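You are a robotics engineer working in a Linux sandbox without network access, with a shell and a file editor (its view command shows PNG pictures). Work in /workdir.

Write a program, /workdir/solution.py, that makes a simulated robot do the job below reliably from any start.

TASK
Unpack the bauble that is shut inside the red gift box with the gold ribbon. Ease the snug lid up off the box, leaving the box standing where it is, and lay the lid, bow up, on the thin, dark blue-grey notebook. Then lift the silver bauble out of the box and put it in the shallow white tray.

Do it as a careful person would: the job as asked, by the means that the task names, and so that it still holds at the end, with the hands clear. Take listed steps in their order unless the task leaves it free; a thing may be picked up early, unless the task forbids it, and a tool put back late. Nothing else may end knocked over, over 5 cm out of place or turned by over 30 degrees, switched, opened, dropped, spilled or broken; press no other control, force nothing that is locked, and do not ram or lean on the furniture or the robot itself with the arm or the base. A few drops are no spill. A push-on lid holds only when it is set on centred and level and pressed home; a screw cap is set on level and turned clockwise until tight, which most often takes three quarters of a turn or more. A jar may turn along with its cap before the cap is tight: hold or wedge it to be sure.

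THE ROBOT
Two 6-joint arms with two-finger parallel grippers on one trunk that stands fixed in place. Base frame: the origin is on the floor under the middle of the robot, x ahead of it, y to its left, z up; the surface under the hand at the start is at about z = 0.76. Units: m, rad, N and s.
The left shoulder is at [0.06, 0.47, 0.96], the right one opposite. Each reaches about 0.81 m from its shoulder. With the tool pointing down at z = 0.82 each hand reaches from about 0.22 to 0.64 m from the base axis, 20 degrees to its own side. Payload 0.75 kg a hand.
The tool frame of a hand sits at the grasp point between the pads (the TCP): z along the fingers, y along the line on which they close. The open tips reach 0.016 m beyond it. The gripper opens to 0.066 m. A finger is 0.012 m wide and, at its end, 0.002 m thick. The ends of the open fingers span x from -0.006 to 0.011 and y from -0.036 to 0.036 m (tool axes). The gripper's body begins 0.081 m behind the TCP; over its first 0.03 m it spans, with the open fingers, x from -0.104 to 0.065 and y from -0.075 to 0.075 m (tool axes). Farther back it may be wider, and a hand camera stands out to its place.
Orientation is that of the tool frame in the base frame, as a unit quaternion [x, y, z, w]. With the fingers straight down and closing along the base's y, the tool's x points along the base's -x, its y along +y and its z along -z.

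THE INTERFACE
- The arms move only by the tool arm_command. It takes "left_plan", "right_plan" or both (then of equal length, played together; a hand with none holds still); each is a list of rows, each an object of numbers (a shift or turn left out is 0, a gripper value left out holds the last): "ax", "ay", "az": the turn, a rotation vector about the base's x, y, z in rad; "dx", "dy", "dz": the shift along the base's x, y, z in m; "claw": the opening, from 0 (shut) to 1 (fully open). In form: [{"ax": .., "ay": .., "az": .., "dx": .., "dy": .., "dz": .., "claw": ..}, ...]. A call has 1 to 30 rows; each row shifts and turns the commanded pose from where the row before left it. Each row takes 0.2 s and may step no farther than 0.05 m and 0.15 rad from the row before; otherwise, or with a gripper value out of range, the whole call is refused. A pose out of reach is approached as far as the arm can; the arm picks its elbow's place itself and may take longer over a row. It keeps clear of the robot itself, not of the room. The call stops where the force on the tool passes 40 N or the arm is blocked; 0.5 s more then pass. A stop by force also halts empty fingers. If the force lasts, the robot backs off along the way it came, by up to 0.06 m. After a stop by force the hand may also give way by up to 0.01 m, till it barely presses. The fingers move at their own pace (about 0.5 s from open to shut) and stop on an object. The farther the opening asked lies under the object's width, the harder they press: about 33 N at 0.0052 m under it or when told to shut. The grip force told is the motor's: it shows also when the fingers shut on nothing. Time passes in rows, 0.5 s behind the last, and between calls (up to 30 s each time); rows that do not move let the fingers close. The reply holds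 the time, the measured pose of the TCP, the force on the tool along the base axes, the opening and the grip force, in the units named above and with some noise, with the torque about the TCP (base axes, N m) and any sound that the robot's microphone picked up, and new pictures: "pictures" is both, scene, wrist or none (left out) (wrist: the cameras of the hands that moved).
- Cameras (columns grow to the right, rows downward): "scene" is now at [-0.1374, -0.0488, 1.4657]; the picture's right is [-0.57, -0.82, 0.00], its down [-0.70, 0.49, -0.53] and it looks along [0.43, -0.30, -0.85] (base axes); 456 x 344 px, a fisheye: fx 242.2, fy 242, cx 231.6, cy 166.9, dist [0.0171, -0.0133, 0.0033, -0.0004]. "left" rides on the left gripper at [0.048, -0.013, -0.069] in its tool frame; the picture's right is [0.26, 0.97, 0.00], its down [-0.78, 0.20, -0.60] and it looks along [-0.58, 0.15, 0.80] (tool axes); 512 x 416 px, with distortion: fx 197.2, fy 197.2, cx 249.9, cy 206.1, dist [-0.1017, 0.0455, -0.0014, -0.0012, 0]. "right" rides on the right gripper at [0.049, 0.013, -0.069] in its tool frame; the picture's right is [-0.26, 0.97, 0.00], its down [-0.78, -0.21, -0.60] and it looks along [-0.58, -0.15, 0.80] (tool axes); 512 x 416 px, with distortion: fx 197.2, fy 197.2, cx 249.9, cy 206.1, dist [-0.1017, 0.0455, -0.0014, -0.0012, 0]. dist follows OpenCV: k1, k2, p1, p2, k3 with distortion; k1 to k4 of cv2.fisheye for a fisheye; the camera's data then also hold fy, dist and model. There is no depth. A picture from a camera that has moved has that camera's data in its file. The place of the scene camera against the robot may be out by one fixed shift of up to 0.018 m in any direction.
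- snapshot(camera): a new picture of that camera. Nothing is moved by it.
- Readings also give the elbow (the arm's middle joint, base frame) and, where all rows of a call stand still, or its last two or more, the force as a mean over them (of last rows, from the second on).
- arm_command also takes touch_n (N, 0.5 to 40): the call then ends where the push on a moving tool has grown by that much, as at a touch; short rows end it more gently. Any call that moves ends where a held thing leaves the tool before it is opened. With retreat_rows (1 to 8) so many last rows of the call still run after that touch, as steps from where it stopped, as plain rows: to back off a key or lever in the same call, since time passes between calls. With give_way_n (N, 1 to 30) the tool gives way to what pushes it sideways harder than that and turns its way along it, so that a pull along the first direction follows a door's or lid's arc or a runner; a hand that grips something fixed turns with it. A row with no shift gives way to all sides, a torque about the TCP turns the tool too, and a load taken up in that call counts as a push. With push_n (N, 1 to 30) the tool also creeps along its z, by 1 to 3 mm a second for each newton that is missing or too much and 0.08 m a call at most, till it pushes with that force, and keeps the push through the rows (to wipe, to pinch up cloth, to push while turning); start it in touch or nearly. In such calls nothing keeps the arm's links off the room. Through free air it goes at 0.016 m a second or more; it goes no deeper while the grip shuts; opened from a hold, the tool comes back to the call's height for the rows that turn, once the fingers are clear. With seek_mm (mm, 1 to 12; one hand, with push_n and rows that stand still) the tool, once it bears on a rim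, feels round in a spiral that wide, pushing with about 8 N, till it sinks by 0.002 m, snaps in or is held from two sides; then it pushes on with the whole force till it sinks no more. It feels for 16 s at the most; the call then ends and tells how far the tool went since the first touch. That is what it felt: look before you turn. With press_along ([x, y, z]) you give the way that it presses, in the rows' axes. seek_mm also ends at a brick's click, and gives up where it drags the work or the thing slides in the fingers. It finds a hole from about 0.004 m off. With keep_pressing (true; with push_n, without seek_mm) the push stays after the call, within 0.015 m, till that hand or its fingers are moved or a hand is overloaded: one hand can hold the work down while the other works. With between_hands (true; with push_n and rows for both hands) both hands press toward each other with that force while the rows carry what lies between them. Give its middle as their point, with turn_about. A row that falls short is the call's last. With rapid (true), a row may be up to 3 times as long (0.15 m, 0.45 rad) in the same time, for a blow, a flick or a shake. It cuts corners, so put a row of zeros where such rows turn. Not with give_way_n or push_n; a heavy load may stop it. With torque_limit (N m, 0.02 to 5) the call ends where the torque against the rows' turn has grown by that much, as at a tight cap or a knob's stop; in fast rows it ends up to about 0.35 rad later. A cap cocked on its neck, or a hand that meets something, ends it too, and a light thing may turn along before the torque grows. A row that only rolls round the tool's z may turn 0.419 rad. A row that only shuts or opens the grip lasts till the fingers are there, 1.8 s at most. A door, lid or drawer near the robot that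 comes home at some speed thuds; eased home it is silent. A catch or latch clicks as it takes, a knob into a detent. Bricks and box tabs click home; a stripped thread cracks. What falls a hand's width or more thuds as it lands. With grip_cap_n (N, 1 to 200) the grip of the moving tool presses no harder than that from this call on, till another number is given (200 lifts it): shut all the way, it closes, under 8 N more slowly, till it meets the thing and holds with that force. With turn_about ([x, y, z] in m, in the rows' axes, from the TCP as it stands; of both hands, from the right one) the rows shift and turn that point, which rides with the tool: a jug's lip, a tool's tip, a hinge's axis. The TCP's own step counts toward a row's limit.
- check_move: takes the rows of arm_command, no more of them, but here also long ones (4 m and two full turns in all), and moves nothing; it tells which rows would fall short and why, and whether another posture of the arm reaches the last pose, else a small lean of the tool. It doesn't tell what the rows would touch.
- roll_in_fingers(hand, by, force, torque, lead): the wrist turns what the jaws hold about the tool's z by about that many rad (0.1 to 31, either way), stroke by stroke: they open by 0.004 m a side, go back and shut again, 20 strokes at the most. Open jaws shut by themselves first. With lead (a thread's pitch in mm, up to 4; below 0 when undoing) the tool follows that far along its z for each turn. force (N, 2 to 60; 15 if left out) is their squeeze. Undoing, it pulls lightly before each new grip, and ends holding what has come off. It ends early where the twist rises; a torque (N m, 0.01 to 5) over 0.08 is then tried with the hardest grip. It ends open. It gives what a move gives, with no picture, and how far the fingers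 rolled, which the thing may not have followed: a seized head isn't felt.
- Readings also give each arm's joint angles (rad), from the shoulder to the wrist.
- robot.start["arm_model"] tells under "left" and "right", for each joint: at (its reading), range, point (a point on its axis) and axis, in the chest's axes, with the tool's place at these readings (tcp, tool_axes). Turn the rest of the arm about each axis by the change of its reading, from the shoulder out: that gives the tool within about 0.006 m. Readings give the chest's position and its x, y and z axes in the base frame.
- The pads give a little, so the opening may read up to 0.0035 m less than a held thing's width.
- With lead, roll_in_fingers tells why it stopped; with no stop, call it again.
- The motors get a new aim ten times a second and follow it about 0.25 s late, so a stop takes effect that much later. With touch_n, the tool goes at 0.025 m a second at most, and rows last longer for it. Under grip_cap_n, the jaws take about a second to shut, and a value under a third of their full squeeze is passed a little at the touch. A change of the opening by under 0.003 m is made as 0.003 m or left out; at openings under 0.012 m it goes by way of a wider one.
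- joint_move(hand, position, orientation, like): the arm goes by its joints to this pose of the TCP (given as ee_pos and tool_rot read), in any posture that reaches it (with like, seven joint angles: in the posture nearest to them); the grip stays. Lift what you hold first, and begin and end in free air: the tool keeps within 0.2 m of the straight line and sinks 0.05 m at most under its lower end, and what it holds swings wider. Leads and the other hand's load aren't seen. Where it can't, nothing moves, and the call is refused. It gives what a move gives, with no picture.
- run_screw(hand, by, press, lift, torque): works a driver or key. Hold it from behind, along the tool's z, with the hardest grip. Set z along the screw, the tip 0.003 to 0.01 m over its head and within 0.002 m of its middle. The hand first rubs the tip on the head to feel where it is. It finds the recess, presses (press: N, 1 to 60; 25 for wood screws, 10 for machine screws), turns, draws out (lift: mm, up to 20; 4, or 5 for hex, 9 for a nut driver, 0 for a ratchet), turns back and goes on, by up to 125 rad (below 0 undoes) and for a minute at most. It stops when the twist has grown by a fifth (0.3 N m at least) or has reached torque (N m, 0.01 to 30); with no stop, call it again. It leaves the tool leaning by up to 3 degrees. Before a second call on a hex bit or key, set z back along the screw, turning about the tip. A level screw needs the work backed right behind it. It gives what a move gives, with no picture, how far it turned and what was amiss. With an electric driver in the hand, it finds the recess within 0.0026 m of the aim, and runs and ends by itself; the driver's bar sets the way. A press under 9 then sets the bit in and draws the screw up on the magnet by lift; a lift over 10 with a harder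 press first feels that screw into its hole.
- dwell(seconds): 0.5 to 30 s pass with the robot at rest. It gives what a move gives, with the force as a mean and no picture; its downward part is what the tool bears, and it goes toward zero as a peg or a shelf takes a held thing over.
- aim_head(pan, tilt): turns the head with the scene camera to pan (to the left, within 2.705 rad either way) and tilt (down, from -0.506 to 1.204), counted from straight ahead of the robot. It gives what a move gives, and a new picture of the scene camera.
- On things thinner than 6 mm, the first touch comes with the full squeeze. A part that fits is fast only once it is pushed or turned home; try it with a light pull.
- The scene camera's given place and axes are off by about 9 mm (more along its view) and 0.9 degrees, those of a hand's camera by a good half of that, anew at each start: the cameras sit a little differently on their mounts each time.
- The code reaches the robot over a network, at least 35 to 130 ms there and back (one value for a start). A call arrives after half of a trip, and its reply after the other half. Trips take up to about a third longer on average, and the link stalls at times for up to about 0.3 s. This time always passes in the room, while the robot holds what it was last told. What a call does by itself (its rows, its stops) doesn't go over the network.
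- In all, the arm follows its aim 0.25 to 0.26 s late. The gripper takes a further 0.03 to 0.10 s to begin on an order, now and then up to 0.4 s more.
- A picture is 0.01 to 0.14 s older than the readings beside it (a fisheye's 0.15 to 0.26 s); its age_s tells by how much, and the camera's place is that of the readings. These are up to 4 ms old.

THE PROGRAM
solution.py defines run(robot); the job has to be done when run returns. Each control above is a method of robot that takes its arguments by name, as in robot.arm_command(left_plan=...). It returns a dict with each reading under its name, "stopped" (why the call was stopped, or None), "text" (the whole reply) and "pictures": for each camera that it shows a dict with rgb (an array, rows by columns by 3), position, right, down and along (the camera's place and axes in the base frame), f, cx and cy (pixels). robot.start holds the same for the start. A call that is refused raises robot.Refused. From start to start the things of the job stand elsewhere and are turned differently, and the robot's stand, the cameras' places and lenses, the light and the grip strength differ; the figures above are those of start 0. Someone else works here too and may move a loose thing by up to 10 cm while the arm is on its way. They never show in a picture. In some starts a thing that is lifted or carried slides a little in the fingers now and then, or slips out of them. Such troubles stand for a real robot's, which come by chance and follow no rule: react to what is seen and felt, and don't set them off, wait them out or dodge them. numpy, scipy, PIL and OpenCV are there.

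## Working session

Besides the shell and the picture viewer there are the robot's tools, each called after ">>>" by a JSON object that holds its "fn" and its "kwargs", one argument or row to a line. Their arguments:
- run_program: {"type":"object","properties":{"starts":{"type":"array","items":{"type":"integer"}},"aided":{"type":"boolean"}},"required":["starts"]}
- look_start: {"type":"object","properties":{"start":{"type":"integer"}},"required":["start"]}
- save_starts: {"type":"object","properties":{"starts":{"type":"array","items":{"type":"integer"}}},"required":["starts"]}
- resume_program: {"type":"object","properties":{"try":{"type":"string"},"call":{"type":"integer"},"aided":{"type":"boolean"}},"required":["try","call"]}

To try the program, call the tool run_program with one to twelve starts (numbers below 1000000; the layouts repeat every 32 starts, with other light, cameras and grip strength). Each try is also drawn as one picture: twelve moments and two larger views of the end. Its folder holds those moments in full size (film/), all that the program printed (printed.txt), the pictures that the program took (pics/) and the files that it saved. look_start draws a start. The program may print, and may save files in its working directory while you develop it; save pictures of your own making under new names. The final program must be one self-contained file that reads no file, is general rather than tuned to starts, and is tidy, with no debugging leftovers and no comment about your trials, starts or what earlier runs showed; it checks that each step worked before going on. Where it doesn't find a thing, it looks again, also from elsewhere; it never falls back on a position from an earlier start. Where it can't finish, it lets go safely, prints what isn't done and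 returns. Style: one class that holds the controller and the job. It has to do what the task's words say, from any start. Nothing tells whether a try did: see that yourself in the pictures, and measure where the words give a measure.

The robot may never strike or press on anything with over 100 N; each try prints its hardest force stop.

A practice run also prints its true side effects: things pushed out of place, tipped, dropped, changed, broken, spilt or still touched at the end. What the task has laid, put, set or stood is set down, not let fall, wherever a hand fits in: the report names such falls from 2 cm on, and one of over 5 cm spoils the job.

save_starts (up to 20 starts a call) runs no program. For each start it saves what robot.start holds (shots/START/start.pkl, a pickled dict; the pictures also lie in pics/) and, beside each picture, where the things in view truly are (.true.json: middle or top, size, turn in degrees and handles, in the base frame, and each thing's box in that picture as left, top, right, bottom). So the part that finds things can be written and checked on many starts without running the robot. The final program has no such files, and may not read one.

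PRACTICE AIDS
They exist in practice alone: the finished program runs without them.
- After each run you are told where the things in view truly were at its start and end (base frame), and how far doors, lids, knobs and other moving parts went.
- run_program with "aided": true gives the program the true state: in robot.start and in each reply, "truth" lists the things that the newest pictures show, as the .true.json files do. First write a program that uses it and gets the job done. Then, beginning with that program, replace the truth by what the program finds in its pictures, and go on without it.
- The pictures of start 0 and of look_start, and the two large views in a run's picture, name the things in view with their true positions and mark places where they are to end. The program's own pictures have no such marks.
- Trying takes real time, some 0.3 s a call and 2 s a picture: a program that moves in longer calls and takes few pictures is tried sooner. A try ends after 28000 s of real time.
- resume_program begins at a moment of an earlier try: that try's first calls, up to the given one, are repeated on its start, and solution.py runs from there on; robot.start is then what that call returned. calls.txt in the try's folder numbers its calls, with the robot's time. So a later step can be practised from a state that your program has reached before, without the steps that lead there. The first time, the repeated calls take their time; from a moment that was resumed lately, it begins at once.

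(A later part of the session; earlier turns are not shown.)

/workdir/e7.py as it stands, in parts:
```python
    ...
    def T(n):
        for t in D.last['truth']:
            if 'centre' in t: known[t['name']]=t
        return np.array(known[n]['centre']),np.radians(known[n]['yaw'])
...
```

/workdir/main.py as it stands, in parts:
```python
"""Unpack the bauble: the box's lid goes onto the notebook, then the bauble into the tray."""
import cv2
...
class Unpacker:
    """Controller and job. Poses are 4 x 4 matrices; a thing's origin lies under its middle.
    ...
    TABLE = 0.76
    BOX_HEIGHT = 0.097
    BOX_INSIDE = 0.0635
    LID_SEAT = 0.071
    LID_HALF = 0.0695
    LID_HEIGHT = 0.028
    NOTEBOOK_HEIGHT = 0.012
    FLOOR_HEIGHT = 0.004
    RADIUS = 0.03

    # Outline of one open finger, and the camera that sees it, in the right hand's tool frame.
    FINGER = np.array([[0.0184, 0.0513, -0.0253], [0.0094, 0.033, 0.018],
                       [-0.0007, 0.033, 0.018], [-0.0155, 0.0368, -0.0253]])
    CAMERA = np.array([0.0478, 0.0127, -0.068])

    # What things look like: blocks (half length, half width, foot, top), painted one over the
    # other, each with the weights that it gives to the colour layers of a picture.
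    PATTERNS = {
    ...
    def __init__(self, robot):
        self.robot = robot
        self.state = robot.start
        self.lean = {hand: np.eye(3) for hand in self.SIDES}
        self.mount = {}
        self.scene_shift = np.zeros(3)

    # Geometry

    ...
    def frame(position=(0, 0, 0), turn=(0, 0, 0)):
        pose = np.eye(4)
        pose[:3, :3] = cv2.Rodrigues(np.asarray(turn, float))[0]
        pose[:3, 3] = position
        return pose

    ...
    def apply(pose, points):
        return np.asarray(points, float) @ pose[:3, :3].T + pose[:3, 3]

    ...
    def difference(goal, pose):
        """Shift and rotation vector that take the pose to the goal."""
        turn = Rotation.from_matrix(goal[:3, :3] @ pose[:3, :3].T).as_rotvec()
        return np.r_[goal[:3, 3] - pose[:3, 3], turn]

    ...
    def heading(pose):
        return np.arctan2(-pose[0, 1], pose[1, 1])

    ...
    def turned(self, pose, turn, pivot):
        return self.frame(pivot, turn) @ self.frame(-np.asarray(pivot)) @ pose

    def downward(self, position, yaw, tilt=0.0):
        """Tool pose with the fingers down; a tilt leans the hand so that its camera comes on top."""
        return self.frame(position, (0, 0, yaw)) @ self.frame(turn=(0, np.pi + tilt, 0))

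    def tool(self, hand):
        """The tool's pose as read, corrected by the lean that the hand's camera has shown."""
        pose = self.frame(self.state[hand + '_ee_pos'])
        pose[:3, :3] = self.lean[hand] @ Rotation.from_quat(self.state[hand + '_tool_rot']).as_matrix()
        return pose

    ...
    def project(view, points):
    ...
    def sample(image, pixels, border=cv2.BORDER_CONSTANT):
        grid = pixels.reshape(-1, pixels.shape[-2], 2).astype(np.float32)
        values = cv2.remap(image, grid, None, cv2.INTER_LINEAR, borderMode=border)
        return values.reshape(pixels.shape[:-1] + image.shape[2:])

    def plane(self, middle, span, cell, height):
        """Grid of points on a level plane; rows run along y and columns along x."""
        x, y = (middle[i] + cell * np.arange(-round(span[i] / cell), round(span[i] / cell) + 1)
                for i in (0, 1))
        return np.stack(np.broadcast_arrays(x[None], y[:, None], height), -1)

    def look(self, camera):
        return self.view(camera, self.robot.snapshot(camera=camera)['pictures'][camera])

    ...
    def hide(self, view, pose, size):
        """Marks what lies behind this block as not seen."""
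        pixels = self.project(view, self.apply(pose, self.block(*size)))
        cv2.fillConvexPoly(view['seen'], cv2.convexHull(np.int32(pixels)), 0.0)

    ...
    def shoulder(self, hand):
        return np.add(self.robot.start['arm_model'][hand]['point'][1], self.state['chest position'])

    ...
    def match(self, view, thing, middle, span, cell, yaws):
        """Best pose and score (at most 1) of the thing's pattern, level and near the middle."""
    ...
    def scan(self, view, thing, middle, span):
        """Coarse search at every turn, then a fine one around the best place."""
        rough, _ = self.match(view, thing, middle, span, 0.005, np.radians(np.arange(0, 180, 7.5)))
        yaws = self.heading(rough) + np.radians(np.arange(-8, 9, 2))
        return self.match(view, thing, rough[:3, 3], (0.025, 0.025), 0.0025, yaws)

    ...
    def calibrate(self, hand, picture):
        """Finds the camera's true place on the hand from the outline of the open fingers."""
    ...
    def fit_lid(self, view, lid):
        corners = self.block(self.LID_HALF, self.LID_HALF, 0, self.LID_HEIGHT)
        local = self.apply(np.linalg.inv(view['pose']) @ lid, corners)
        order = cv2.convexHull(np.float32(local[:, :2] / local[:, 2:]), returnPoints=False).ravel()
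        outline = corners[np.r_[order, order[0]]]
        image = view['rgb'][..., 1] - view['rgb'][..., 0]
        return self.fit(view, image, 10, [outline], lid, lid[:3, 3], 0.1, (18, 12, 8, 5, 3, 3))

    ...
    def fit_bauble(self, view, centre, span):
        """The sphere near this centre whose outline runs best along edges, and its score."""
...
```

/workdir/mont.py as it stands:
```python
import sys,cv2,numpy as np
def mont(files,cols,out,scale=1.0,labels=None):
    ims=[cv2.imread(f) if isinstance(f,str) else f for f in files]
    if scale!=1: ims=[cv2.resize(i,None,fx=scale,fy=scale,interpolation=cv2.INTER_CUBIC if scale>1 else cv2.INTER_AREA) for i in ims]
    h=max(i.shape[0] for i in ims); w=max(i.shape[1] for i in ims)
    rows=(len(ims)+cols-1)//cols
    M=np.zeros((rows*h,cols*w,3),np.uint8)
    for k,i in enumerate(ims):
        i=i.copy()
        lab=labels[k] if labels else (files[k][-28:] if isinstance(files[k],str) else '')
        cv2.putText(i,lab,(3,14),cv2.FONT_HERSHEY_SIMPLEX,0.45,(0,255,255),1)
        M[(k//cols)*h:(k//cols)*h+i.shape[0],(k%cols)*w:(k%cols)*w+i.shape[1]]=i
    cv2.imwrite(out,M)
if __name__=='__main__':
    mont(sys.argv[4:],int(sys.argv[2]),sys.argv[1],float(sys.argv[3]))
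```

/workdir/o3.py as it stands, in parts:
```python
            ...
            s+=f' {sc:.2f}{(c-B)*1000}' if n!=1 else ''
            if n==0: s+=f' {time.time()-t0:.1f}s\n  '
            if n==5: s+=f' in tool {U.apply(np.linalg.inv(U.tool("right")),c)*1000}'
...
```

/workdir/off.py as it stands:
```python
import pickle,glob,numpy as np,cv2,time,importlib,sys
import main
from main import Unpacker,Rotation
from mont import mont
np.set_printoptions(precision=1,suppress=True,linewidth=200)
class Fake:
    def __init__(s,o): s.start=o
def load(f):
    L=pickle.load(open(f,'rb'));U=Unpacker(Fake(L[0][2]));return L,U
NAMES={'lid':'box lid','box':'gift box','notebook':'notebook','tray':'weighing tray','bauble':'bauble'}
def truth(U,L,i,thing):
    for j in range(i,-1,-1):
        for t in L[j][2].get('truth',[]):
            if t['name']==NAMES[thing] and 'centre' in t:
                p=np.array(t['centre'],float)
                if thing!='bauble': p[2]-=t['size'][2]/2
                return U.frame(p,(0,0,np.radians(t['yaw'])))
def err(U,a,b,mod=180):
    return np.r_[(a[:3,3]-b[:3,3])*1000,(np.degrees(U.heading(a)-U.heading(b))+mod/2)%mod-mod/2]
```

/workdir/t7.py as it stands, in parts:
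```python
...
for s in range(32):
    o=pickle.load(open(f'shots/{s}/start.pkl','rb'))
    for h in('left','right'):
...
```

View /workdir/v/a.png

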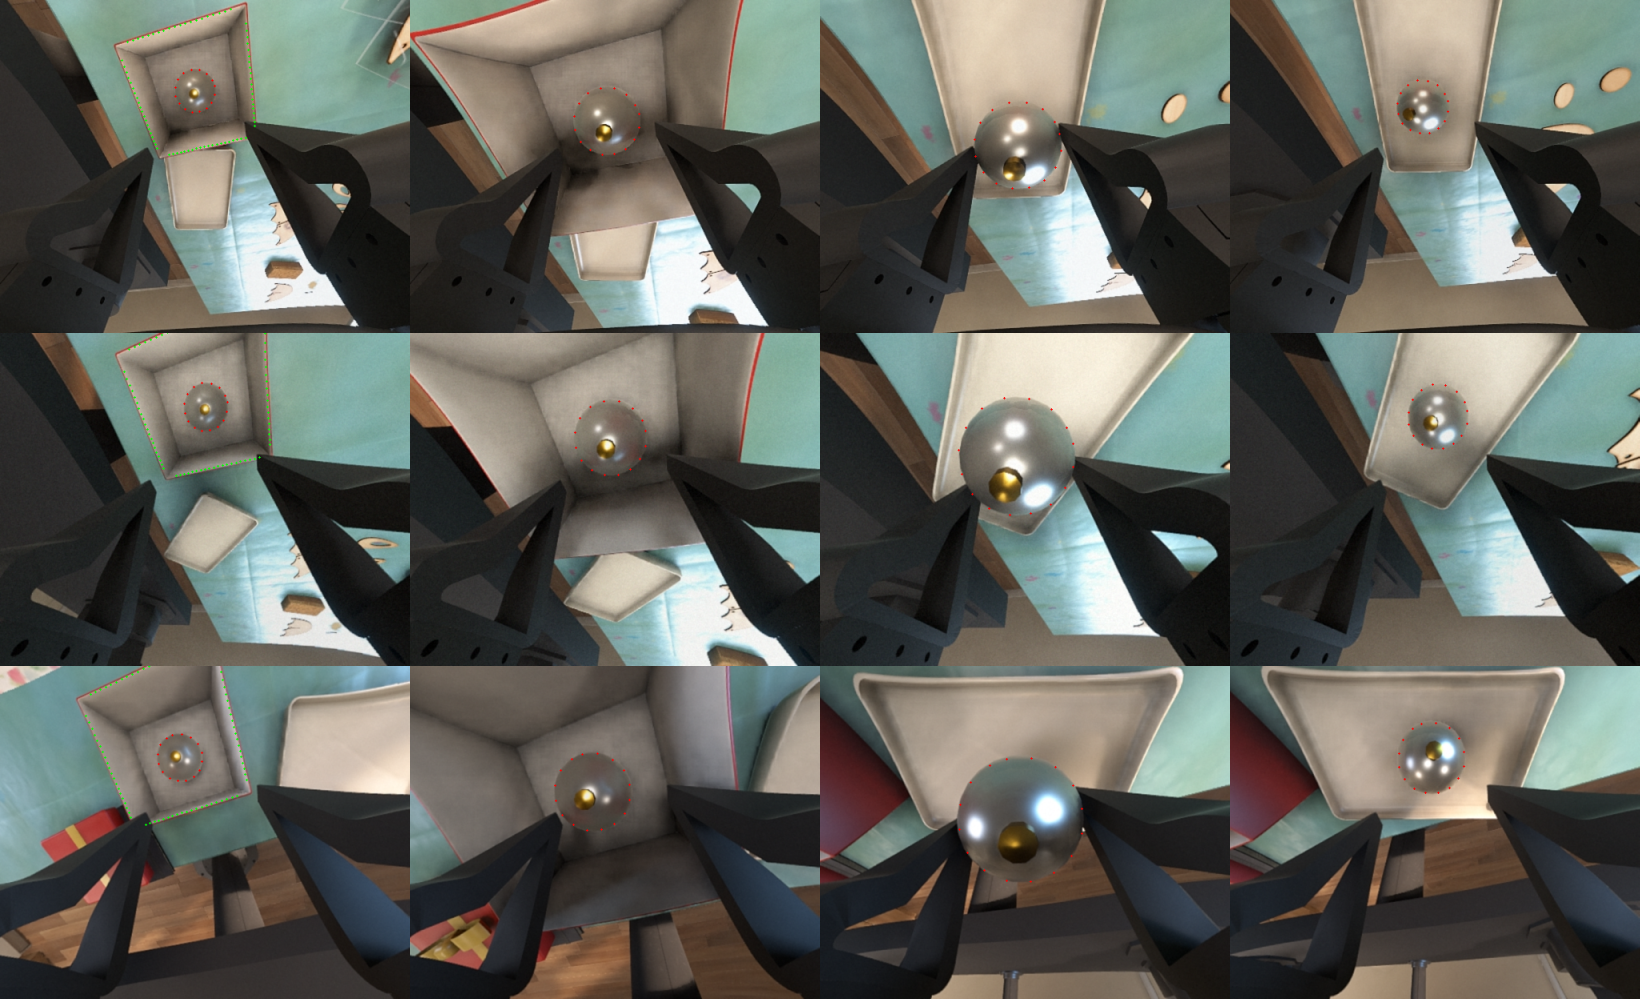

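```bash
cd /workdir && python3 - <<'E'
s=open('main.py').read()
s=s.replace("    RADIUS = 0.03\n","""    RADIUS = 0.0293
    KNOT = np.array([0.0, 0.0, 0.042])

    HEAD_POSES = [(0.0, 0.75), (0.3, 0.6), (-0.3, 0.6), (0.0, 1.0)]
    WORK_MIDDLE, WORK_SPAN = (0.43, 0.0), (0.23, 0.66)
    GOOD_MATCH = 0.5
    ATTEMPTS = 5
""")
s=s.replace("""        self.scene_shift = np.zeros(3)
""","""        self.scene_shift = np.zeros(3)
        self.places = {}
""")
s+='''
    def search(self, view, thing, middle, span):
        """Scans at each height at which the thing may stand."""
        heights = (self.LID_SEAT, self.NOTEBOOK_HEIGHT / 2) if thing == 'lid' else (0,)
        return max((self.scan(view, thing, np.r_[middle[:2], self.TABLE + height], span)
                    for height in heights), key=lambda result: result[1])

    def lookouts(self):
        """Views of the table: by the head as it stands, by the head turned, then by each hand."""
        yield self.look('scene')
        for pan, tilt in self.HEAD_POSES[1:] + self.HEAD_POSES[:1]:
            self.state = self.robot.aim_head(pan=pan, tilt=tilt)
            yield self.look('scene')
        for hand, side in self.SIDES.items():
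            if self.state[hand + '_grasp_force'] < 3:
                self.swing(hand, self.downward((0.36, 0.12 * side, 1.06), side * np.pi / 2, 0.35))
                view = self.look(hand)
                self.park(hand)
                yield view

    def find(self, thing):
        for view in self.lookouts():
            pose, score = self.search(view, thing, self.WORK_MIDDLE, self.WORK_SPAN)
            if score > self.GOOD_MATCH:
                self.places[thing] = pose
                return pose
        raise RuntimeError(f'the {thing} was not found')

    def has_moved(self, view, thing):
        """Tells whether a thing, which may be partly hidden, is now clearly somewhere else."""
        old = self.places[thing]
        _, stay = self.match(view, thing, old[:3, 3], (0.005, 0.005), 0.0025, [self.heading(old)])
        pose, score = self.scan(view, thing, old[:3, 3], (0.12, 0.12))
        moved = score > max(stay + 0.1, 0.25)
        if moved:
            self.places[thing] = pose
        return moved

    def sight(self, hand, thing, pose, span=0.0):
        """Measures the lid or box by a hand camera. Its seeming tilt shows the hand's own lean."""
        view = self.look(hand)
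        if span:
            pose, _ = self.scan(view, thing, pose[:3, 3], (span, span))
        pose, support = (self.fit_lid if thing == 'lid' else self.fit_box)(view, pose)
        if support < 0.4:
            return None
        tilt = np.cross(pose[:3, 2], (0, 0, 1))
        lean = self.frame(turn=tilt)[:3, :3] @ self.lean[hand]
        if Rotation.from_matrix(lean).magnitude() < 0.15:
            self.lean[hand] = lean
            pose = self.turned(pose, tilt, self.state[hand + '_ee_pos'])
        return pose

    def align_scene(self, thing, measured):
        """Shifts the head camera, and all that it found, to agree with a hand camera."""
        shift = np.r_[measured[:2, 3] - self.places[thing][:2, 3], 0]
        if np.linalg.norm(self.scene_shift + shift) < 0.05:
            self.scene_shift += shift
            self.places = {name: self.frame(shift) @ pose for name, pose in self.places.items()}

    def box_range(self, view):
        """Level distance from the head camera to the box's nearest foot; it grows if the box rises."""
        grid = self.plane(self.places['lid'][:2, 3], (0.13, 0.13), 0.002, self.TABLE)
        red = self.sample(view['red'] * view['seen'], self.project(view, grid)) > 0
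        ranges = np.linalg.norm(grid[red][:, :2] - view['pose'][:2, 3], axis=1)
        return np.percentile(ranges, 2) if ranges.size else np.nan

    # Arms

    def forward(self, hand, joints):
        """Tool pose and Jacobian at these joint angles."""
        model, chest = self.robot.start['arm_model'][hand], self.state['chest position']
        pose, axes, points = np.eye(4), [], []
        for angle, i in zip(joints, self.JOINTS):
            point, axis = np.add(model['point'][i], chest), np.array(model['axis'][i])
            axes.append(pose[:3, :3] @ axis)
            points.append(self.apply(pose, point))
            pose = pose @ self.turned(np.eye(4), axis * (angle - model['at'][i]), point)
        tool = self.frame(np.add(model['tcp'], chest))
        tool[:3, :3] = np.transpose(model['tool_axes'])
        pose = pose @ tool
        return pose, np.hstack([np.cross(axes, pose[:3, 3] - points), axes]).T

    def inverse(self, hand, pose, joints=None):
        """Joint angles that reach the pose with room to spare, or None."""
        model = self.robot.start['arm_model'][hand]
        if joints is None:
            x, y, _ = pose[:3, 3] - self.shoulder(hand)
            azimuth, sense = np.arctan2(y, x), model['axis'][0][2]
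            roll = (azimuth - self.heading(pose) + np.pi) % (2 * np.pi) - np.pi
            joints = np.array([sense * azimuth, 0.3, 1.2, 0, 1.5, sense * roll])
        scale = np.repeat([1, 0.2], 3)
        for _ in range(25):
            reached, slopes = self.forward(hand, joints)
            miss, slopes = self.difference(pose, reached) * scale, slopes * scale[:, None]
            if np.linalg.norm(miss) < 3e-4:
                low, high = np.array(model['range'])[self.JOINTS].T
                low[[2, 4]] = 0.33, 0.2
                return joints if np.all((joints > low + 0.08) & (joints < high - 0.06)) else None
            step = slopes.T @ np.linalg.solve(slopes @ slopes.T + 1e-4 * np.eye(6), miss)
            joints = joints + step * min(1, 0.4 / np.abs(step).max())
        return None

    def passable(self, hand, route):
        """Tells whether the arm can go straight from pose to pose of the route."""
        joints = self.inverse(hand, route[0])
        for a, b in zip(route, route[1:]):
            for step in np.outer((0.25, 0.5, 0.75, 1), self.difference(b, a)):
                if joints is not None:
                    pose = self.frame(step[:3]) @ self.turned(a, step[3:], a[:3, 3])
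                    joints = self.inverse(hand, pose, joints)
        return joints is not None

    def choose(self, hand, routes, aim):
        for route in routes:
            if self.passable(hand, route):
                return route
        raise RuntimeError(f'the {hand} hand cannot reach the {aim}')

    def command(self, hand, steps, opening=None, **options):
        """Plays rows of shifts and turns; tells whether they ran to their end."""
        rows = [dict(zip(('dx', 'dy', 'dz', 'ax', 'ay', 'az'), map(float, step))) for step in steps]
        if opening is not None:
            rows[0]['claw'] = opening
        for first in range(0, len(rows), 30):
            self.state = self.robot.arm_command(**{hand + '_plan': rows[first:first + 30]}, **options)
            if self.state['stopped']:
                return False
        return True

    def move(self, hand, goal, stride=0.02, **options):
        """Straight move by what is missing to the goal, so that the arm's lag is made up for."""
        way = self.difference(goal, self.tool(hand))
        count = 1 + int(max(np.linalg.norm(way[:3]) / stride, np.linalg.norm(way[3:]) / 0.1))
        return self.command(hand, [way / count] * count, **options)

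    def rise(self, hand, height, stride=0.01):
        return self.move(hand, self.frame((0, 0, height)) @ self.tool(hand), stride)

    def swing(self, hand, goal):
        """Moves the empty hand through free air with all joints turning evenly."""
        start, end = np.array(self.state[hand + '_joint angles'])[self.JOINTS], self.inverse(hand, goal)
        if end is None:
            raise RuntimeError(f'a pose is out of reach for the {hand} hand')
        last, steps = self.forward(hand, start)[0], []
        for i, joints in enumerate(np.linspace(start, end, 201)):
            pose = self.forward(hand, joints)[0]
            step = self.difference(pose, last)
            if i == 200 or np.linalg.norm(step[:3]) > 0.028 or np.linalg.norm(step[3:]) > 0.11:
                last = pose
                steps.append(step)
        return self.command(hand, steps)

    def park(self, hand):
        """Takes the empty hand up and out to its side, clear of the head camera's view."""
        if self.state[hand + '_ee_pos'][2] < 0.92:
            self.rise(hand, 0.96 - self.state[hand + '_ee_pos'][2])
        side = self.SIDES[hand]
        self.lean[hand] = np.eye(3)
        home = self.downward((0.33, 0.44 * side, 1.06), 1.2 * side)
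        if np.linalg.norm(self.difference(home, self.tool(hand))[:3]) > 0.04:
            self.swing(hand, home)
        self.open(hand, self.FULL_OPENING)

    def open(self, hand, width):
        for _ in range(3):
            if self.state[hand + '_gripper_width'] > width - 0.0025:
                return
            self.command(hand, np.zeros((2, 6)), opening=width / self.FULL_OPENING)

    def holds(self, hand):
        narrow, wide = (0.008, 0.024) if hand == 'left' else (0.052, 0.063)
        return narrow < self.state[hand + '_gripper_width'] < wide and self.state[hand + '_grasp_force'] > 3

    def set_down(self, hand, depth=0.04):
        """Lowers what the hand holds till it rests, eases off and opens; False if it was lost."""
        force, lag = self.state[hand + '_contact_force'][2], 0.0
        for _ in range(round(depth / 0.002)):
            height = self.state[hand + '_ee_pos'][2]
            self.command(hand, [(0, 0, -0.001, 0, 0, 0)] * 2)
            lag = max(0.0, 0.8 * lag + 0.002 - (height - self.state[hand + '_ee_pos'][2]))
            push = self.state[hand + '_contact_force'][2] - force
            if not self.holds(hand):
                return False
            if lag > 0.004 or push > 6 or (push > 3.5 and lag > 0.0015):
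                break
        self.command(hand, [(0, 0, lag + 0.005, 0, 0, 0)])
        self.open(hand, min(self.state[hand + '_gripper_width'] + 0.022, self.FULL_OPENING))
        self.rise(hand, 0.06, 0.005)
        return True

    # The lid

    def knot_route(self, lid, yaw, tilt):
        """Poses to look at the lid, to pinch its knot across the bow and to hold it lifted."""
        grasp = lid @ self.downward(self.KNOT, yaw, tilt) @ self.frame((0, 0, -0.009))
        return [self.frame((0, 0, 0.07)) @ grasp @ self.frame((0, 0, -0.03)), grasp,
                self.frame((0, 0, 0.05)) @ grasp]

    def take_lid(self):
        """Pinches the lid's knot. Returns the lid's pose, or None if that did not work."""
        lid = self.places['lid']
        hover, _, _ = self.choose('left', self.knot_routes(lid), 'lid')
        self.swing('left', hover)
        if self.has_moved(self.look('scene'), 'lid'):
            return None
        lid = self.sight('left', 'lid', lid, span=0.08)
        if lid is None:
            return None
        self.align_scene('lid', lid)
        _, grasp, _ = self.choose('left', self.knot_routes(lid), 'lid')
        grasp = np.linalg.inv(lid) @ grasp
        for height in (0.045, 0.018, 0.005, 0, 0, 0, 0):
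            if not self.move('left', self.frame((0, 0, height)) @ lid @ grasp, 0.008):
                return None
            lid = self.sight('left', 'lid', lid)
            if lid is None:
                return None
            miss = self.difference(lid @ grasp, self.tool('left'))
            if np.linalg.norm(miss[:2]) < 0.003 and miss[2] > -0.0012:
                break
        self.command('left', np.zeros((5, 6)), opening=0.0, grip_cap_n=200)
        return lid if self.holds('left') else None

    def knot_routes(self, lid):
        return (self.knot_route(lid, yaw, tilt) for tilt in np.radians(range(30, 61, 5))
                for yaw in (np.pi / 2, -np.pi / 2))

    def ease_lid_off(self, lid):
        """Draws the lid up slowly, so that the box stays; tells whether the lid is free and held."""
        start, foot = self.tool('left'), self.box_range(self.look('scene'))
        on_box = lid[2, 3] > self.TABLE + self.LID_SEAT / 2
        clear = 0.043 if on_box else 0.02
        for _ in range(10):
            way = self.difference(start, self.tool('left'))
            if -way[2] > clear or not self.holds('left'):
                break
            self.command('left', [np.r_[way[:2] / 2, 0.014, 0, 0, 0] / 10] * 10)
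        if on_box and self.holds('left') and self.box_range(self.look('scene')) > foot + 0.015:
            self.move('left', self.frame((0, 0, 0.008)) @ start, 0.004)
            self.set_down('left')
        return self.holds('left')

    def held_lid(self, grip):
        """The tool's pose in the frame of the lid that it holds, measured anew."""
        tool = self.tool('left')
        lid, support = self.fit_lid(self.look('left'), tool @ np.linalg.inv(grip))
        return np.linalg.inv(lid) @ tool if support > 0.4 else grip

    def laying_routes(self, grip):
        """Ways over the box's rim to the notebook, square with it where possible, least turn first."""
        tool, book = self.tool('left'), self.places['notebook']
        lid = tool @ np.linalg.inv(grip)
        square = (self.heading(book) - self.heading(lid) + np.pi / 4) % (np.pi / 2) - np.pi / 4
        turns = sorted(square + np.pi / 2 * np.arange(-1, 2), key=abs) + [0, 0.4, -0.4, 0.8, -0.8]
        carry = self.TABLE + self.BOX_HEIGHT + 0.02
        for turn in turns:
            yaw = (0, 0, self.heading(lid) + turn)
            yield [self.frame((0, 0, max(0, carry - lid[2, 3]))) @ tool] + [
                self.frame((*book[:2, 3], height), yaw) @ grip
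                for height in (carry, self.TABLE + 0.05, self.TABLE + self.NOTEBOOK_HEIGHT + 0.011)]

    def lay_lid(self, grip):
        """Carries the lid to the notebook and sets it down; False if it was lost on the way."""
        for _ in range(self.ATTEMPTS):
            grip = self.held_lid(grip)
            route = self.choose('left', self.laying_routes(grip), 'notebook')
            for pose in route[:-1]:
                self.move('left', pose)
                if not self.holds('left'):
                    return False
                view = self.look('scene')
                self.hide(view, self.tool('left') @ np.linalg.inv(grip), (0.08, 0.08, -0.005, 0.035))
                if self.has_moved(view, 'notebook'):
                    break
            else:
                self.move('left', route[-1] @ np.linalg.inv(grip) @ self.held_lid(grip), 0.006)
                return self.holds('left') and self.set_down('left')
        raise RuntimeError('the notebook does not stay in its place')

    def lid_is_on_notebook(self):
        lid, view = self.find('lid'), self.look('scene')
        self.hide(view, lid, (0.075, 0.075, 0, 0.035))
        self.has_moved(view, 'notebook')
        x, y, z = self.apply(np.linalg.inv(self.places['notebook']), lid[:3, 3])
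        return abs(x) < 0.05 and abs(y) < 0.03 and z < self.LID_SEAT / 2

    def move_lid(self):
        self.find('notebook')
        for _ in range(self.ATTEMPTS):
            self.find('lid')
            lid = self.take_lid()
            laid = False
            if lid is not None:
                grip = np.linalg.inv(lid) @ self.tool('left')
                laid = self.ease_lid_off(lid) and self.lay_lid(grip)
            self.open('left', 0.036)
            self.park('left')
            if laid and self.lid_is_on_notebook():
                return
        raise RuntimeError('the lid could not be moved')

    # The bauble

    def bauble_routes(self, centre, yaws):
        """Poses to look at the bauble from, to wait over it and to grip it; most upright first."""
        for tilt in np.radians(range(8, 41, 4)):
            for yaw in yaws:
                grasp = self.downward(centre, yaw, tilt) @ self.frame((0, 0, -0.007))
                over = self.frame((0, 0, 0.06)) @ grasp @ self.frame((0, 0, -0.055))
                hover = self.downward(centre + (0, 0, 0.12), yaw, 1.25 * tilt) @ self.frame((0, 0, -0.06))
                yield [hover, over, grasp]

    def wall_headings(self, box, centre):
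        """Headings that keep the jaws square with the box, those with most room beside the bauble first."""
        offset = centre - box[:3, 3]
        yaws = self.heading(box) + np.pi / 2 * np.arange(4)
        across = np.abs(offset[1] * np.cos(yaws) - offset[0] * np.sin(yaws))
        return yaws[across < across.min() + 0.005]

    def bauble_in_box(self):
        """Looks into the box from above. Returns the bauble's centre and headings for the hand."""
        for _ in range(self.ATTEMPTS):
            box = self.places['box']
            centre = self.apply(box, (0, 0, self.FLOOR_HEIGHT + self.RADIUS))
            hover, _, _ = self.choose('right', self.bauble_routes(centre, self.wall_headings(box, centre)), 'box')
            self.swing('right', hover)
            if self.has_moved(self.look('scene'), 'box'):
                continue
            box = self.sight('right', 'box', box, span=0.06)
            if box is None:
                self.park('right')
                self.find('box')
                continue
            self.align_scene('box', box)
            middle = self.apply(box, (0, 0, self.FLOOR_HEIGHT + self.RADIUS))
            centre, score = self.fit_bauble(self.look('right'), middle, 0.036)
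            return (centre, self.wall_headings(box, centre)) if score > 0.3 else None
        raise RuntimeError('the box could not be made out from above')

    def stray_bauble(self, before):
        """Looks for a bauble that got away. Returns its centre and headings for the hand."""
        view = self.look('scene')
        change = view['rgb'] * np.median(before['rgb']) / np.median(view['rgb']) - before['rgb']
        view['new'] = np.clip((np.abs(change).max(2) - 14) / 8, -1, 1).astype(np.float32)
        self.hide(view, self.places['box'], (0.07, 0.07, 0, self.BOX_HEIGHT))
        spot, score = self.match(view, 'bauble', np.r_[self.WORK_MIDDLE, self.TABLE], self.WORK_SPAN, 0.004, [0])
        if score < 0.3:
            return None
        centre = self.apply(spot, (0, 0, self.RADIUS))
        x, y, _ = self.places['box'][:3, 3] - centre
        yaws = np.arctan2(y, x) + np.radians([0, 180, 30, -30, 150, 210, 90, -90])
        hover, _, _ = self.choose('right', self.bauble_routes(centre, yaws), 'bauble')
        self.swing('right', hover)
        centre, score = self.fit_bauble(self.look('right'), centre, 0.05)
        return (centre, [self.heading(hover), *yaws]) if score > 0.3 else None

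    def take_bauble(self, centre, yaws):
        """Grips the bauble around its middle and lifts it clear of the box's rim."""
        hover, over, grasp = self.choose('right', self.bauble_routes(centre, yaws), 'bauble')
        if np.linalg.norm(self.difference(hover, self.tool('right'))[3:]) > 0.5:
            self.swing('right', hover)
        up = (over - grasp)[:3, 3]
        for share in (1, 0.55, 0.25):
            if not self.move('right', self.frame(share * up) @ grasp, 0.008):
                return False
            seen, score = self.fit_bauble(self.look('right'), centre, 0.014)
            if score < 0.25:
                return False
            grasp, centre = self.frame(seen - centre) @ grasp, seen
        for share in (0.08, 0):
            if not self.move('right', self.frame(share * up) @ grasp, 0.004):
                return False
        self.command('right', np.zeros((6, 6)), opening=0.0, grip_cap_n=14)
        if self.holds('right'):
            self.move('right', self.frame(1.15 * up) @ grasp, 0.008)
        return self.holds('right')

    def tray_routes(self):
        """Ways over the box's rim into the tray, to a spot that leaves the hand room beside the box."""
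        tool, tray = self.tool('right'), self.places['tray']
        spots = self.apply(tray, [(0, 0, 0), (0.035, 0, 0), (-0.035, 0, 0)])
        x, y, _ = max(spots, key=lambda spot: min(0.2, np.linalg.norm(spot - self.places['box'][:3, 3])))
        carry = self.TABLE + self.BOX_HEIGHT + self.RADIUS + 0.027
        rest = self.TABLE + self.FLOOR_HEIGHT + self.RADIUS + 0.007
        for turn in (0, 0.4, -0.4, 0.8, -0.8, 1.2, -1.2):
            for tilt in (0.15, 0, 0.35):
                yield [self.frame((0, 0, max(0, carry - tool[2, 3]))) @ tool] + [
                    self.downward((x, y, height), self.heading(tool) + turn, tilt)
                    for height in (carry, rest + 0.04, rest + 0.011)]

    def put_bauble(self):
        """Carries the bauble to the tray and sets it down; False if it was lost on the way."""
        for _ in range(self.ATTEMPTS):
            route = self.choose('right', self.tray_routes(), 'tray')
            for pose in route[:-1]:
                self.move('right', pose)
                if not self.holds('right'):
                    return False
                if self.has_moved(self.look('scene'), 'tray'):
                    break
            else:
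                self.move('right', route[-1], 0.006)
                return self.holds('right') and self.set_down('right')
        raise RuntimeError('the tray does not stay in its place')

    def bauble_is_in_tray(self):
        self.rise('right', 0.07)
        tray = self.places['tray']
        view, height = self.look('right'), self.FLOOR_HEIGHT + self.RADIUS
        centre, score = max((self.fit_bauble(view, self.apply(tray, (x, 0, height)), 0.045)
                             for x in (-0.05, 0, 0.05)), key=lambda result: result[1])
        self.park('right')
        self.has_moved(self.look('scene'), 'tray')
        x, y, _ = self.apply(np.linalg.inv(self.places['tray']), centre)
        return score > 0.3 and abs(x) < 0.1 and abs(y) < 0.055

    def move_bauble(self):
        self.find('tray')
        self.find('box')
        before = self.look('scene')
        for attempt in range(self.ATTEMPTS):
            found = (attempt and self.stray_bauble(before)) or self.bauble_in_box()
            if found and self.take_bauble(*found) and self.put_bauble() and self.bauble_is_in_tray():
                return
            self.open('right', self.FULL_OPENING)
            self.park('right')
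        raise RuntimeError('the bauble could not be moved')

    # The job

    def prepare(self):
        for hand in self.SIDES:
            self.park(hand)
            if self.calibrate(hand, self.robot.snapshot(camera=hand)['pictures'][hand]) < 0.6:
                self.swing(hand, self.downward((0.45, 0.3 * self.SIDES[hand], 1.0), 0, 0))
                self.calibrate(hand, self.robot.snapshot(camera=hand)['pictures'][hand])
                self.park(hand)
        pan, tilt = self.HEAD_POSES[0]
        self.state = self.robot.aim_head(pan=pan, tilt=tilt)

    def let_go(self):
        for hand in self.SIDES:
            if self.holds(hand):
                self.set_down(hand, depth=0.2)
            self.open(hand, self.FULL_OPENING)
            self.park(hand)

    def unpack(self):
        undone = ['the lid is not on the notebook', 'the bauble is not in the tray']
        try:
            self.prepare()
            for step in (self.move_lid, self.move_bauble):
                step()
                undone.pop(0)
            print('Done: the lid lies on the notebook and the bauble in the tray.')
        except (RuntimeError, self.robot.Refused) as trouble:
            print(f"Not done, as {trouble}: {' and '.join(undone)}.")
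            self.let_go()


def run(robot):
    Unpacker(robot).unpack()
'''
open('main.py','w').write(s)
E
cat > dev.py <<'E'


import pickle as _pk, functools as _ft
class _Proxy:
    def __init__(s, r): s._r = r; s.start = r.start; s.Refused = r.Refused; s.log = [('start', None, r.start)]; s.notes = []
    def __getattr__(s, n):
        def f(**k):
            o = getattr(s._r, n)(**k); s.log.append((n, k, o)); return o
        return f
def _short(v):
    if isinstance(v, np.ndarray) and v.shape == (4, 4):
        return f"<{' '.join(f'{a*1000:.0f}' for a in v[:3,3])} h{np.degrees(Unpacker.heading(v)):.0f} t{np.degrees(np.arccos(min(1,abs(v[2,2])))):.1f}>"
    if isinstance(v, np.ndarray): return str(np.round(v, 3).tolist())
    if isinstance(v, (float, np.floating)): return f'{v:.3f}'
    if isinstance(v, (tuple, list)): return '(' + ','.join(_short(a) for a in v) + ')'
    if isinstance(v, dict) or hasattr(v, '__next__'): return '.'
    return str(v)
def run(robot):
    P = _Proxy(robot); U = Unpacker(P)
    def wrap(n):
        g = getattr(U, n)
        def f(*a, **k):
            r = g(*a, **k); P.notes.append((len(P.log) - 1, n, [x for x in a if isinstance(x, str)], _short(r))); return r
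        setattr(U, n, f)
    for n in _WATCH:
        if hasattr(U, n): wrap(n)
    if '_hook' in globals(): _hook(U, P)
    try: U.unpack()
    finally:
        for n, k, o in P.log:
            for p in (o.get('pictures') or {}).values(): p['rgb'] = np.asarray(p['rgb'])
        _pk.dump(P.log, open('log.pkl', 'wb')); _pk.dump(P.notes, open('notes.pkl', 'wb'))
_WATCH = 'calibrate find scan has_moved sight fit_lid fit_box fit_bauble box_range choose set_down take_lid ease_lid_off lay_lid lid_is_on_notebook bauble_in_box stray_bauble take_bauble put_bauble bauble_is_in_tray'.split()
E
cat > o4.py <<'E'
from off import *
import json
for s in range(32):
    o=pickle.load(open(f'shots/{s}/start.pkl','rb'));U=Unpacker(Fake(o));T={}
    for f in glob.glob(f'shots/{s}/pics/*.true.json'):
        for t in json.load(open(f))['things']:
            if 'centre' in t: T[t['name']]=t
    P=lambda n,z,d=0:U.frame((*T[n]['centre'][:2],z),(0,0,np.radians(T[n]['yaw']+d)))
    t0=time.time();out=f'{s}'
    try:
        lid=P('box lid',.831,90);r=U.choose('left',U.knot_routes(lid),'lid');grip=np.linalg.inv(lid)@r[1]
        def setp(h,p): U.state=dict(U.state);U.state[h+'_ee_pos']=p[:3,3];U.state[h+'_tool_rot']=Rotation.from_matrix(p[:3,:3]).as_quat()
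        tl=lambda p:f'{np.degrees(U.heading(p)):.0f}/{np.degrees(np.arccos(min(1,-p[2,2]))):.0f}'
        out+=' lid '+tl(r[1]);setp('left',r[2]);U.places={'notebook':P('notebook',.76),'box':P('gift box' if 'gift box' in T else 'box lid',.76)}
        r=U.choose('left',U.laying_routes(grip),'nb');out+=' nb '+tl(r[-1])
        c=U.places['box'][:3,3]+[0,0,.034];r=U.choose('right',U.bauble_routes(c,U.wall_headings(U.places['box'],c)),'b');out+=' ball '+tl(r[2]);setp('right',r[1])
        U.places['tray']=P('weighing tray',.76);r=U.choose('right',U.tray_routes(),'t');out+=' tray '+tl(r[-1])
    except Exception as e: out+=' '+repr(e)
    print(out,f'{time.time()-t0:.1f}s',end=' | ' if s%2==0 else '\n')
print([U.inverse(h,U.downward((.33,.44*s,1.06),1.2*s)) for h,s in U.SIDES.items()],[U.inverse(h,U.downward((.36,.12*s,1.06),s*np.pi/2,.35)) for h,s in U.SIDES.items()],[U.inverse(h,U.downward((.45,.3*s,1.0),0)) for h,s in U.SIDES.items()])
E
python3 o4.py
```

```text
0 lid 90/40 nb 83/40 ball -90/8 tray -90/9 0.1s | 1 lid 90/30 nb 43/30 ball -90/8 tray -90/9 0.0s
2 lid 90/30 nb 28/30 ball -90/8 tray -90/9 0.1s | 3 lid 90/30 nb 52/30 ball -90/8 tray -90/9 0.0s
4 lid 90/30 nb 79/30 ball -90/8 tray -90/9 0.0s | 5 lid 90/30 nb 77/30 ball -90/16 tray -90/9 0.1s
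6 lid 90/30 nb 45/30 ball -90/8 tray -90/9 0.0s | 7 lid 90/30 nb 84/30 ball -90/8 tray -90/9 0.0s
8 lid 90/30 nb 94/30 ball -90/12 tray -90/9 0.1s | 9 lid 90/40 nb 99/40 ball -90/8 tray -90/9 0.1s
10 lid 90/30 nb 46/30 ball -90/8 tray -90/9 0.0s | 11 lid 90/30 nb 103/30 ball -90/8 tray -90/9 0.0s
12 lid 90/30 nb 92/30 ball -90/8 tray -90/9 0.0s | 13 lid 90/30 nb 92/30 ball -90/8 tray -90/9 0.0s
14 lid 90/30 nb 48/30 ball -90/8 tray -90/9 0.0s | 15 lid 90/30 nb 106/30 ball -90/8 tray -90/9 0.0s
16 lid 90/50 nb 75/50 ball -90/8 tray -90/9 0.1s | 17 lid 90/30 nb 92/30 ball -90/8 tray -90/9 0.0s
18 lid 90/30 nb 72/30 ball -90/8 tray -90/9 0.0s | 19 lid 90/30 nb 107/30 ball -90/8 tray -90/9 0.0s
20 lid 90/45 nb 95/45 ball -90/24 tray -90/9 0.2s | 21 lid 90/30 nb 42/30 ball -90/8 tray -90/9 0.0s
22 lid 90/30 nb 100/30 ball -90/8 tray -90/9 0.0s | 23 lid 90/30 nb 49/30 ball -90/8 tray -90/9 0.0s
24 lid 90/45 nb 82/45 ball -90/8 tray -90/9 0.1s | 25 lid 90/30 nb 91/30 ball -90/8 tray -90/9 0.0s
26 lid 90/30 nb 82/30 ball -90/8 tray -90/9 0.0s | 27 lid 90/30 nb 79/30 ball -90/8 tray -90/9 0.0s
28 lid 90/30 nb 94/30 ball -90/8 tray -90/9 0.0s | 29 lid 90/30 nb 68/30 ball -90/8 tray -90/9 0.0s
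30 lid 90/30 nb 66/30 ball -90/8 tray -90/9 0.0s | 31 lid 90/35 nb 91/35 ball -90/8 tray -90/9 0.1s
[array([ 0.1, -0.3,  1.9,  0. ,  1.6,  1.3]), array([ 0.1, -0.3,  1.9,  0. ,  1.6,  1.3])] [array([0.8, 0.2, 1.4, 0.3, 1.3, 2.3]), array([0.8, 0.2, 1.4, 0.3, 1.3, 2.3])] [array([0.4, 0.2, 1.5, 0. , 1.4, 0.4]), array([0.4, 0.2, 1.5, 0. , 1.4, 0.4])]
```

```bash
cd /workdir && cat main.py dev.py > solution.py && python3 -c "import solution" && cat > nt.py <<'E'
import sys,pickle,numpy as np
d=f'runs/{sys.argv[1]}/';L=pickle.load(open(d+'log.pkl','rb'));N=pickle.load(open(d+'notes.pkl','rb'))
a,b=(int(sys.argv[2]),int(sys.argv[3])) if len(sys.argv)>3 else (0,9999)
for i,n,args,r in N:
    if a<=i<=b: print(i,n,*args,r[:150])
E
```

```text
(no output)
```

>>> {"fn": "run_program", "kwargs": {
  "starts": [52,42,47],
  "aided": true
}}

```text
start 52: the program ran to its end; ended at 64 s after 54 calls; force stops 0; side effects: gift box lid on the floor; gift box lid was dropped, not set down; box lid was let fall 88 cm into its place; picture: runs/012_start52/film.png
truly, at the start (base frame, m): box lid middle [0.53, -0.024, 0.857], turned -90.0 degrees; notebook middle [0.419, 0.173, 0.766], turned -85.0 degrees; weighing tray top [0.454, -0.264, 0.764], turned -109.0 degrees; weighing tray middle [0.454, -0.264, 0.77], turned -109.0 degrees; gift box middle [0.53, -0.024, 0.808], turned -90.0 degrees; wooden oval middle [0.67, -0.264, 0.761], turned -80.0 degrees
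truly, at the end (base frame, m): box lid middle [0.376, 0.037, 0.027], turned 60.0 degrees; notebook middle [0.419, 0.173, 0.766], turned -85.0 degrees; bauble middle [0.526, -0.024, 0.794], turned -91.0 degrees; weighing tray top [0.454, -0.264, 0.764], turned -109.0 degrees; weighing tray middle [0.454, -0.264, 0.77], turned -109.0 degrees
Not done, as the notebook does not stay in its place: the lid is not on the notebook and the bauble is not in the tray.

start 42: the program ran to its end; ended at 82 s after 47 calls; force stops 1, the hardest at 42 N; side effects: gift box was pushed out of place; bauble was dragged, not carried; picture: runs/012_start42/film.png
truly, at the start (base frame, m): box lid middle [0.38, -0.077, 0.857], turned -90.0 degrees; notebook middle [0.35, 0.177, 0.766], turned 46.0 degrees; weighing tray top [0.354, -0.283, 0.764], turned -110.0 degrees; gift box middle [0.38, -0.077, 0.808], turned -90.0 degrees; weighing tray middle [0.354, -0.283, 0.77], turned -110.0 degrees; wooden oval middle [0.52, -0.317, 0.761], turned -80.0 degrees; wooden oval middle [0.575, -0.312, 0.761], turned -40.0 degrees
truly, at the end (base frame, m): box lid middle [0.365, -0.135, 0.857], turned -97.0 degrees; notebook middle [0.35, 0.177, 0.766], turned 46.0 degrees; weighing tray top [0.355, -0.321, 0.764], turned -105.0 degrees; weighing tray middle [0.355, -0.321, 0.77], turned -105.0 degrees; wooden umbrella middle [0.561, -0.448, 0.761], turned -82.0 degrees; wooden oval middle [0.52, -0.317, 0.761], turned -80.0 degrees; gift box middle [0.365, -0.135, 0.808], turned -97.0 degrees; wooden oval middle [0.575, -0.312, 0.761], turned -40.0 degrees; sanding block middle [0.55, -0.687, 0.775], turned -20.0 degrees
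Not done, as the lid could not be moved: the lid is not on the notebook and the bauble is not in the tray.

start 47: the program ran to its end; ended at 69 s after 36 calls; force stops 0; side effects: none; picture: runs/012_start47/film.png
truly, at the start (base frame, m): box lid middle [0.414, -0.07, 0.857], turned -90.0 degrees; notebook middle [0.353, 0.17, 0.766], turned -164.0 degrees; weighing tray top [0.372, -0.337, 0.764], turned 156.0 degrees; gift box middle [0.414, -0.07, 0.808], turned -90.0 degrees; weighing tray middle [0.372, -0.337, 0.77], turned 156.0 degrees; craft kit in cellophane middle [0.77, 0.027, 0.785], turned -120.0 degrees
truly, at the end (base frame, m): box lid middle [0.414, -0.07, 0.857], turned -90.0 degrees; notebook middle [0.353, 0.17, 0.766], turned -164.0 degrees; weighing tray top [0.372, -0.337, 0.764], turned 156.0 degrees; weighing tray middle [0.372, -0.337, 0.77], turned 156.0 degrees; wooden umbrella middle [0.595, -0.441, 0.761], turned -82.0 degrees; wooden oval middle [0.554, -0.31, 0.761], turned -80.0 degrees; wooden oval middle [0.609, -0.305, 0.761], turned -40.0 degrees; sanding block middle [0.584, -0.68, 0.775], turned -20.0 degrees
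Not done, as the lid could not be moved: the lid is not on the notebook and the bauble is not in the tray.
```

```bash
cd /workdir && python3 nt.py 012_start52 | cut -c1-170; echo; python3 nt.py 012_start47 0 16; echo;  python3 nt.py 012_start42 0 22
```

```text
2 calibrate left 0.947
4 calibrate right 0.947
6 scan notebook (<388 168 760 h94 t0.0>,0.675)
6 find notebook <388 168 760 h94 t0.0>
7 scan lid (<498 -30 831 h2 t0.0>,0.859)
7 scan lid (<562 -32 766 h-0 t0.0>,0.814)
7 find lid <498 -30 831 h2 t0.0>
7 choose left lid (<497 -8 975 h92 t35.0>,<497 -25 880 h92 t35.0>,<497 -25 930 h92 t35.0>)
9 scan lid (<495 -30 831 h2 t0.0>,0.820)
9 has_moved lid False
10 scan lid (<532 -27 831 h2 t0.0>,0.627)
10 fit_lid (<535 -27 828 h-0 t2.8>,0.810)
10 sight left lid <530 -32 828 h-0 t0.0>
10 choose left lid (<530 -4 967 h90 t45.0>,<530 -26 876 h90 t45.0>,<530 -26 926 h90 t45.0>)
12 fit_lid (<529 -32 826 h-0 t0.4>,0.690)
12 sight left lid <528 -31 826 h-0 t0.0>
14 fit_lid (<527 -31 825 h-0 t0.4>,0.667)
14 sight left lid <527 -30 825 h-0 t0.0>
16 fit_lid (<527 -30 825 h-0 t0.4>,0.690)
16 sight left lid <527 -31 825 h-0 t0.0>
17 take_lid <527 -31 825 h-0 t0.0>
18 box_range 0.546
23 box_range 0.547
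23 ease_lid_off True
24 fit_lid (<528 -31 872 h-3 t1.1>,0.571)
24 choose left notebook (<528 -23 922 h90 t44.9>,<418 173 922 h96 t45.1>,<418 173 855 h96 t45.1>,<418 173 828 h96 t45.1>)
26 scan notebook (<420 166 760 h96 t0.0>,0.656)
26 has_moved notebook False
28 scan notebook (<345 163 760 h92 t0.0>,0.549)
28 has_moved notebook True
29 fit_lid (<421 163 892 h3 t0.4>,0.560)
29 choose left notebook (<419 170 936 h96 t45.2>,<343 171 921 h95 t45.6>,<343 171 854 h95 t45.6>,<343 171 827 h95 t45.6>)
31 scan notebook (<345 163 760 h92 t0.0>,0.547)
31 has_moved notebook False
33 scan notebook (<285 18 760 h86 t0.0>,0.474)
33 has_moved notebook True
34 fit_lid (<348 165 881 h2 t0.3>,0.571)
34 choose left notebook (<346 173 926 h95 t45.7>,<284 27 921 h89 t45.7>,<284 27 854 h89 t45.7>,<284 27 827 h89 t45.7>)
36 scan notebook (<283 -7 760 h88 t0.0>,0.492)
36 has_moved notebook False
38 scan notebook (<150 163 760 h99 t0.0>,0.317)
38 has_moved notebook True
39 fit_lid (<284 21 884 h-3 t2.1>,0.536)
39 choose left notebook (<282 30 928 h90 t46.6>,<159 165 921 h12 t45.9>,<159 165 854 h12 t45.9>,<159 165 827 h12 t45.9>)
41 scan notebook (<135 281 760 h92 t0.0>,0.401)
41 has_moved notebook False
43 scan notebook (<283 18 760 h90 t0.0>,0.463)
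43 has_moved notebook True
44 fit_lid (<150 158 877 h-81 t3.8>,0.607)
44 choose left notebook (<160 163 921 h12 t47.9>,<291 19 921 h2 t45.7>,<291 19 854 h2 t45.7>,<291 19 827 h2 t45.7>)
46 scan notebook (<280 -4 760 h90 t0.0>,0.493)
46 has_moved notebook False
48 scan notebook (<148 163 760 h99 t0.0>,0.319)
48 has_moved notebook True
52 set_down left True

2 calibrate left 1.000
4 calibrate right 1.000
6 scan notebook (<365 162 760 h15 t0.0>,0.867)
6 find notebook <365 162 760 h15 t0.0>
7 scan lid (<420 -70 831 h2 t0.0>,0.810)
7 scan lid (<478 -78 766 h2 t0.0>,0.841)
7 find lid <478 -78 766 h2 t0.0>
7 choose left lid (<477 -55 910 h92 t35.0>,<477 -72 815 h92 t35.0>,<477 -72 865 h92 t35.0>)
9 scan lid (<475 -78 766 h4 t0.0>,0.768)
9 has_moved lid False
10 scan lid (<418 -103 766 h6 t0.0>,0.268)
10 fit_lid (<415 -100 762 h3 t9.4>,0.365)
10 sight left lid None
10 take_lid None
13 scan lid (<420 -70 831 h2 t0.0>,0.810)
13 scan lid (<478 -78 766 h2 t0.0>,0.841)
13 find lid <478 -78 766 h2 t0.0>
13 choose left lid (<477 -55 910 h92 t35.0>,<477 -72 815 h92 t35.0>,<477 -72 865 h92 t35.0>)
15 scan lid (<475 -78 766 h4 t0.0>,0.769)
15 has_moved lid False
16 scan lid (<418 -100 766 h6 t0.0>,0.261)
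16 fit_lid (<416 -100 766 h3 t0.1>,0.238)
16 sight left lid None
16 take_lid None

2 calibrate left 1.000
4 calibrate right 0.947
6 scan notebook (<348 182 760 h47 t0.0>,0.874)
6 find notebook <348 182 760 h47 t0.0>
7 scan lid (<365 -70 831 h-2 t0.0>,0.635)
7 scan lid (<418 -78 766 h-0 t0.0>,0.642)
7 find lid <418 -78 766 h-0 t0.0>
7 choose left lid (<418 -58 912 h90 t30.0>,<418 -73 816 h90 t30.0>,<418 -73 866 h90 t30.0>)
9 scan lid (<415 -78 766 h-0 t0.0>,0.646)
9 has_moved lid False
10 scan lid (<360 -82 766 h-0 t0.0>,0.270)
10 fit_lid (<344 -83 779 h1 t1.0>,0.156)
10 sight left lid None
10 take_lid None
13 scan lid (<365 -70 831 h-2 t0.0>,0.642)
13 scan lid (<418 -78 766 h-0 t0.0>,0.650)
13 find lid <418 -78 766 h-0 t0.0>
13 choose left lid (<418 -58 912 h90 t30.0>,<418 -73 816 h90 t30.0>,<418 -73 866 h90 t30.0>)
15 scan lid (<415 -78 766 h-0 t0.0>,0.643)
15 has_moved lid False
16 scan lid (<360 -82 766 h-0 t0.0>,0.265)
16 fit_lid (<347 -97 783 h0 t2.4>,0.452)
16 sight left lid <345 -101 786 h0 t0.0>
16 choose left lid (<345 -82 932 h90 t30.0>,<345 -97 836 h90 t30.0>,<345 -97 886 h90 t30.0>)
18 fit_lid (<354 -100 781 h-1 t0.5>,0.405)
18 sight left lid <353 -100 781 h-1 t0.0>
20 fit_lid (<358 -109 783 h-1 t0.5>,0.393)
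20 sight left lid None
20 take_lid None
```

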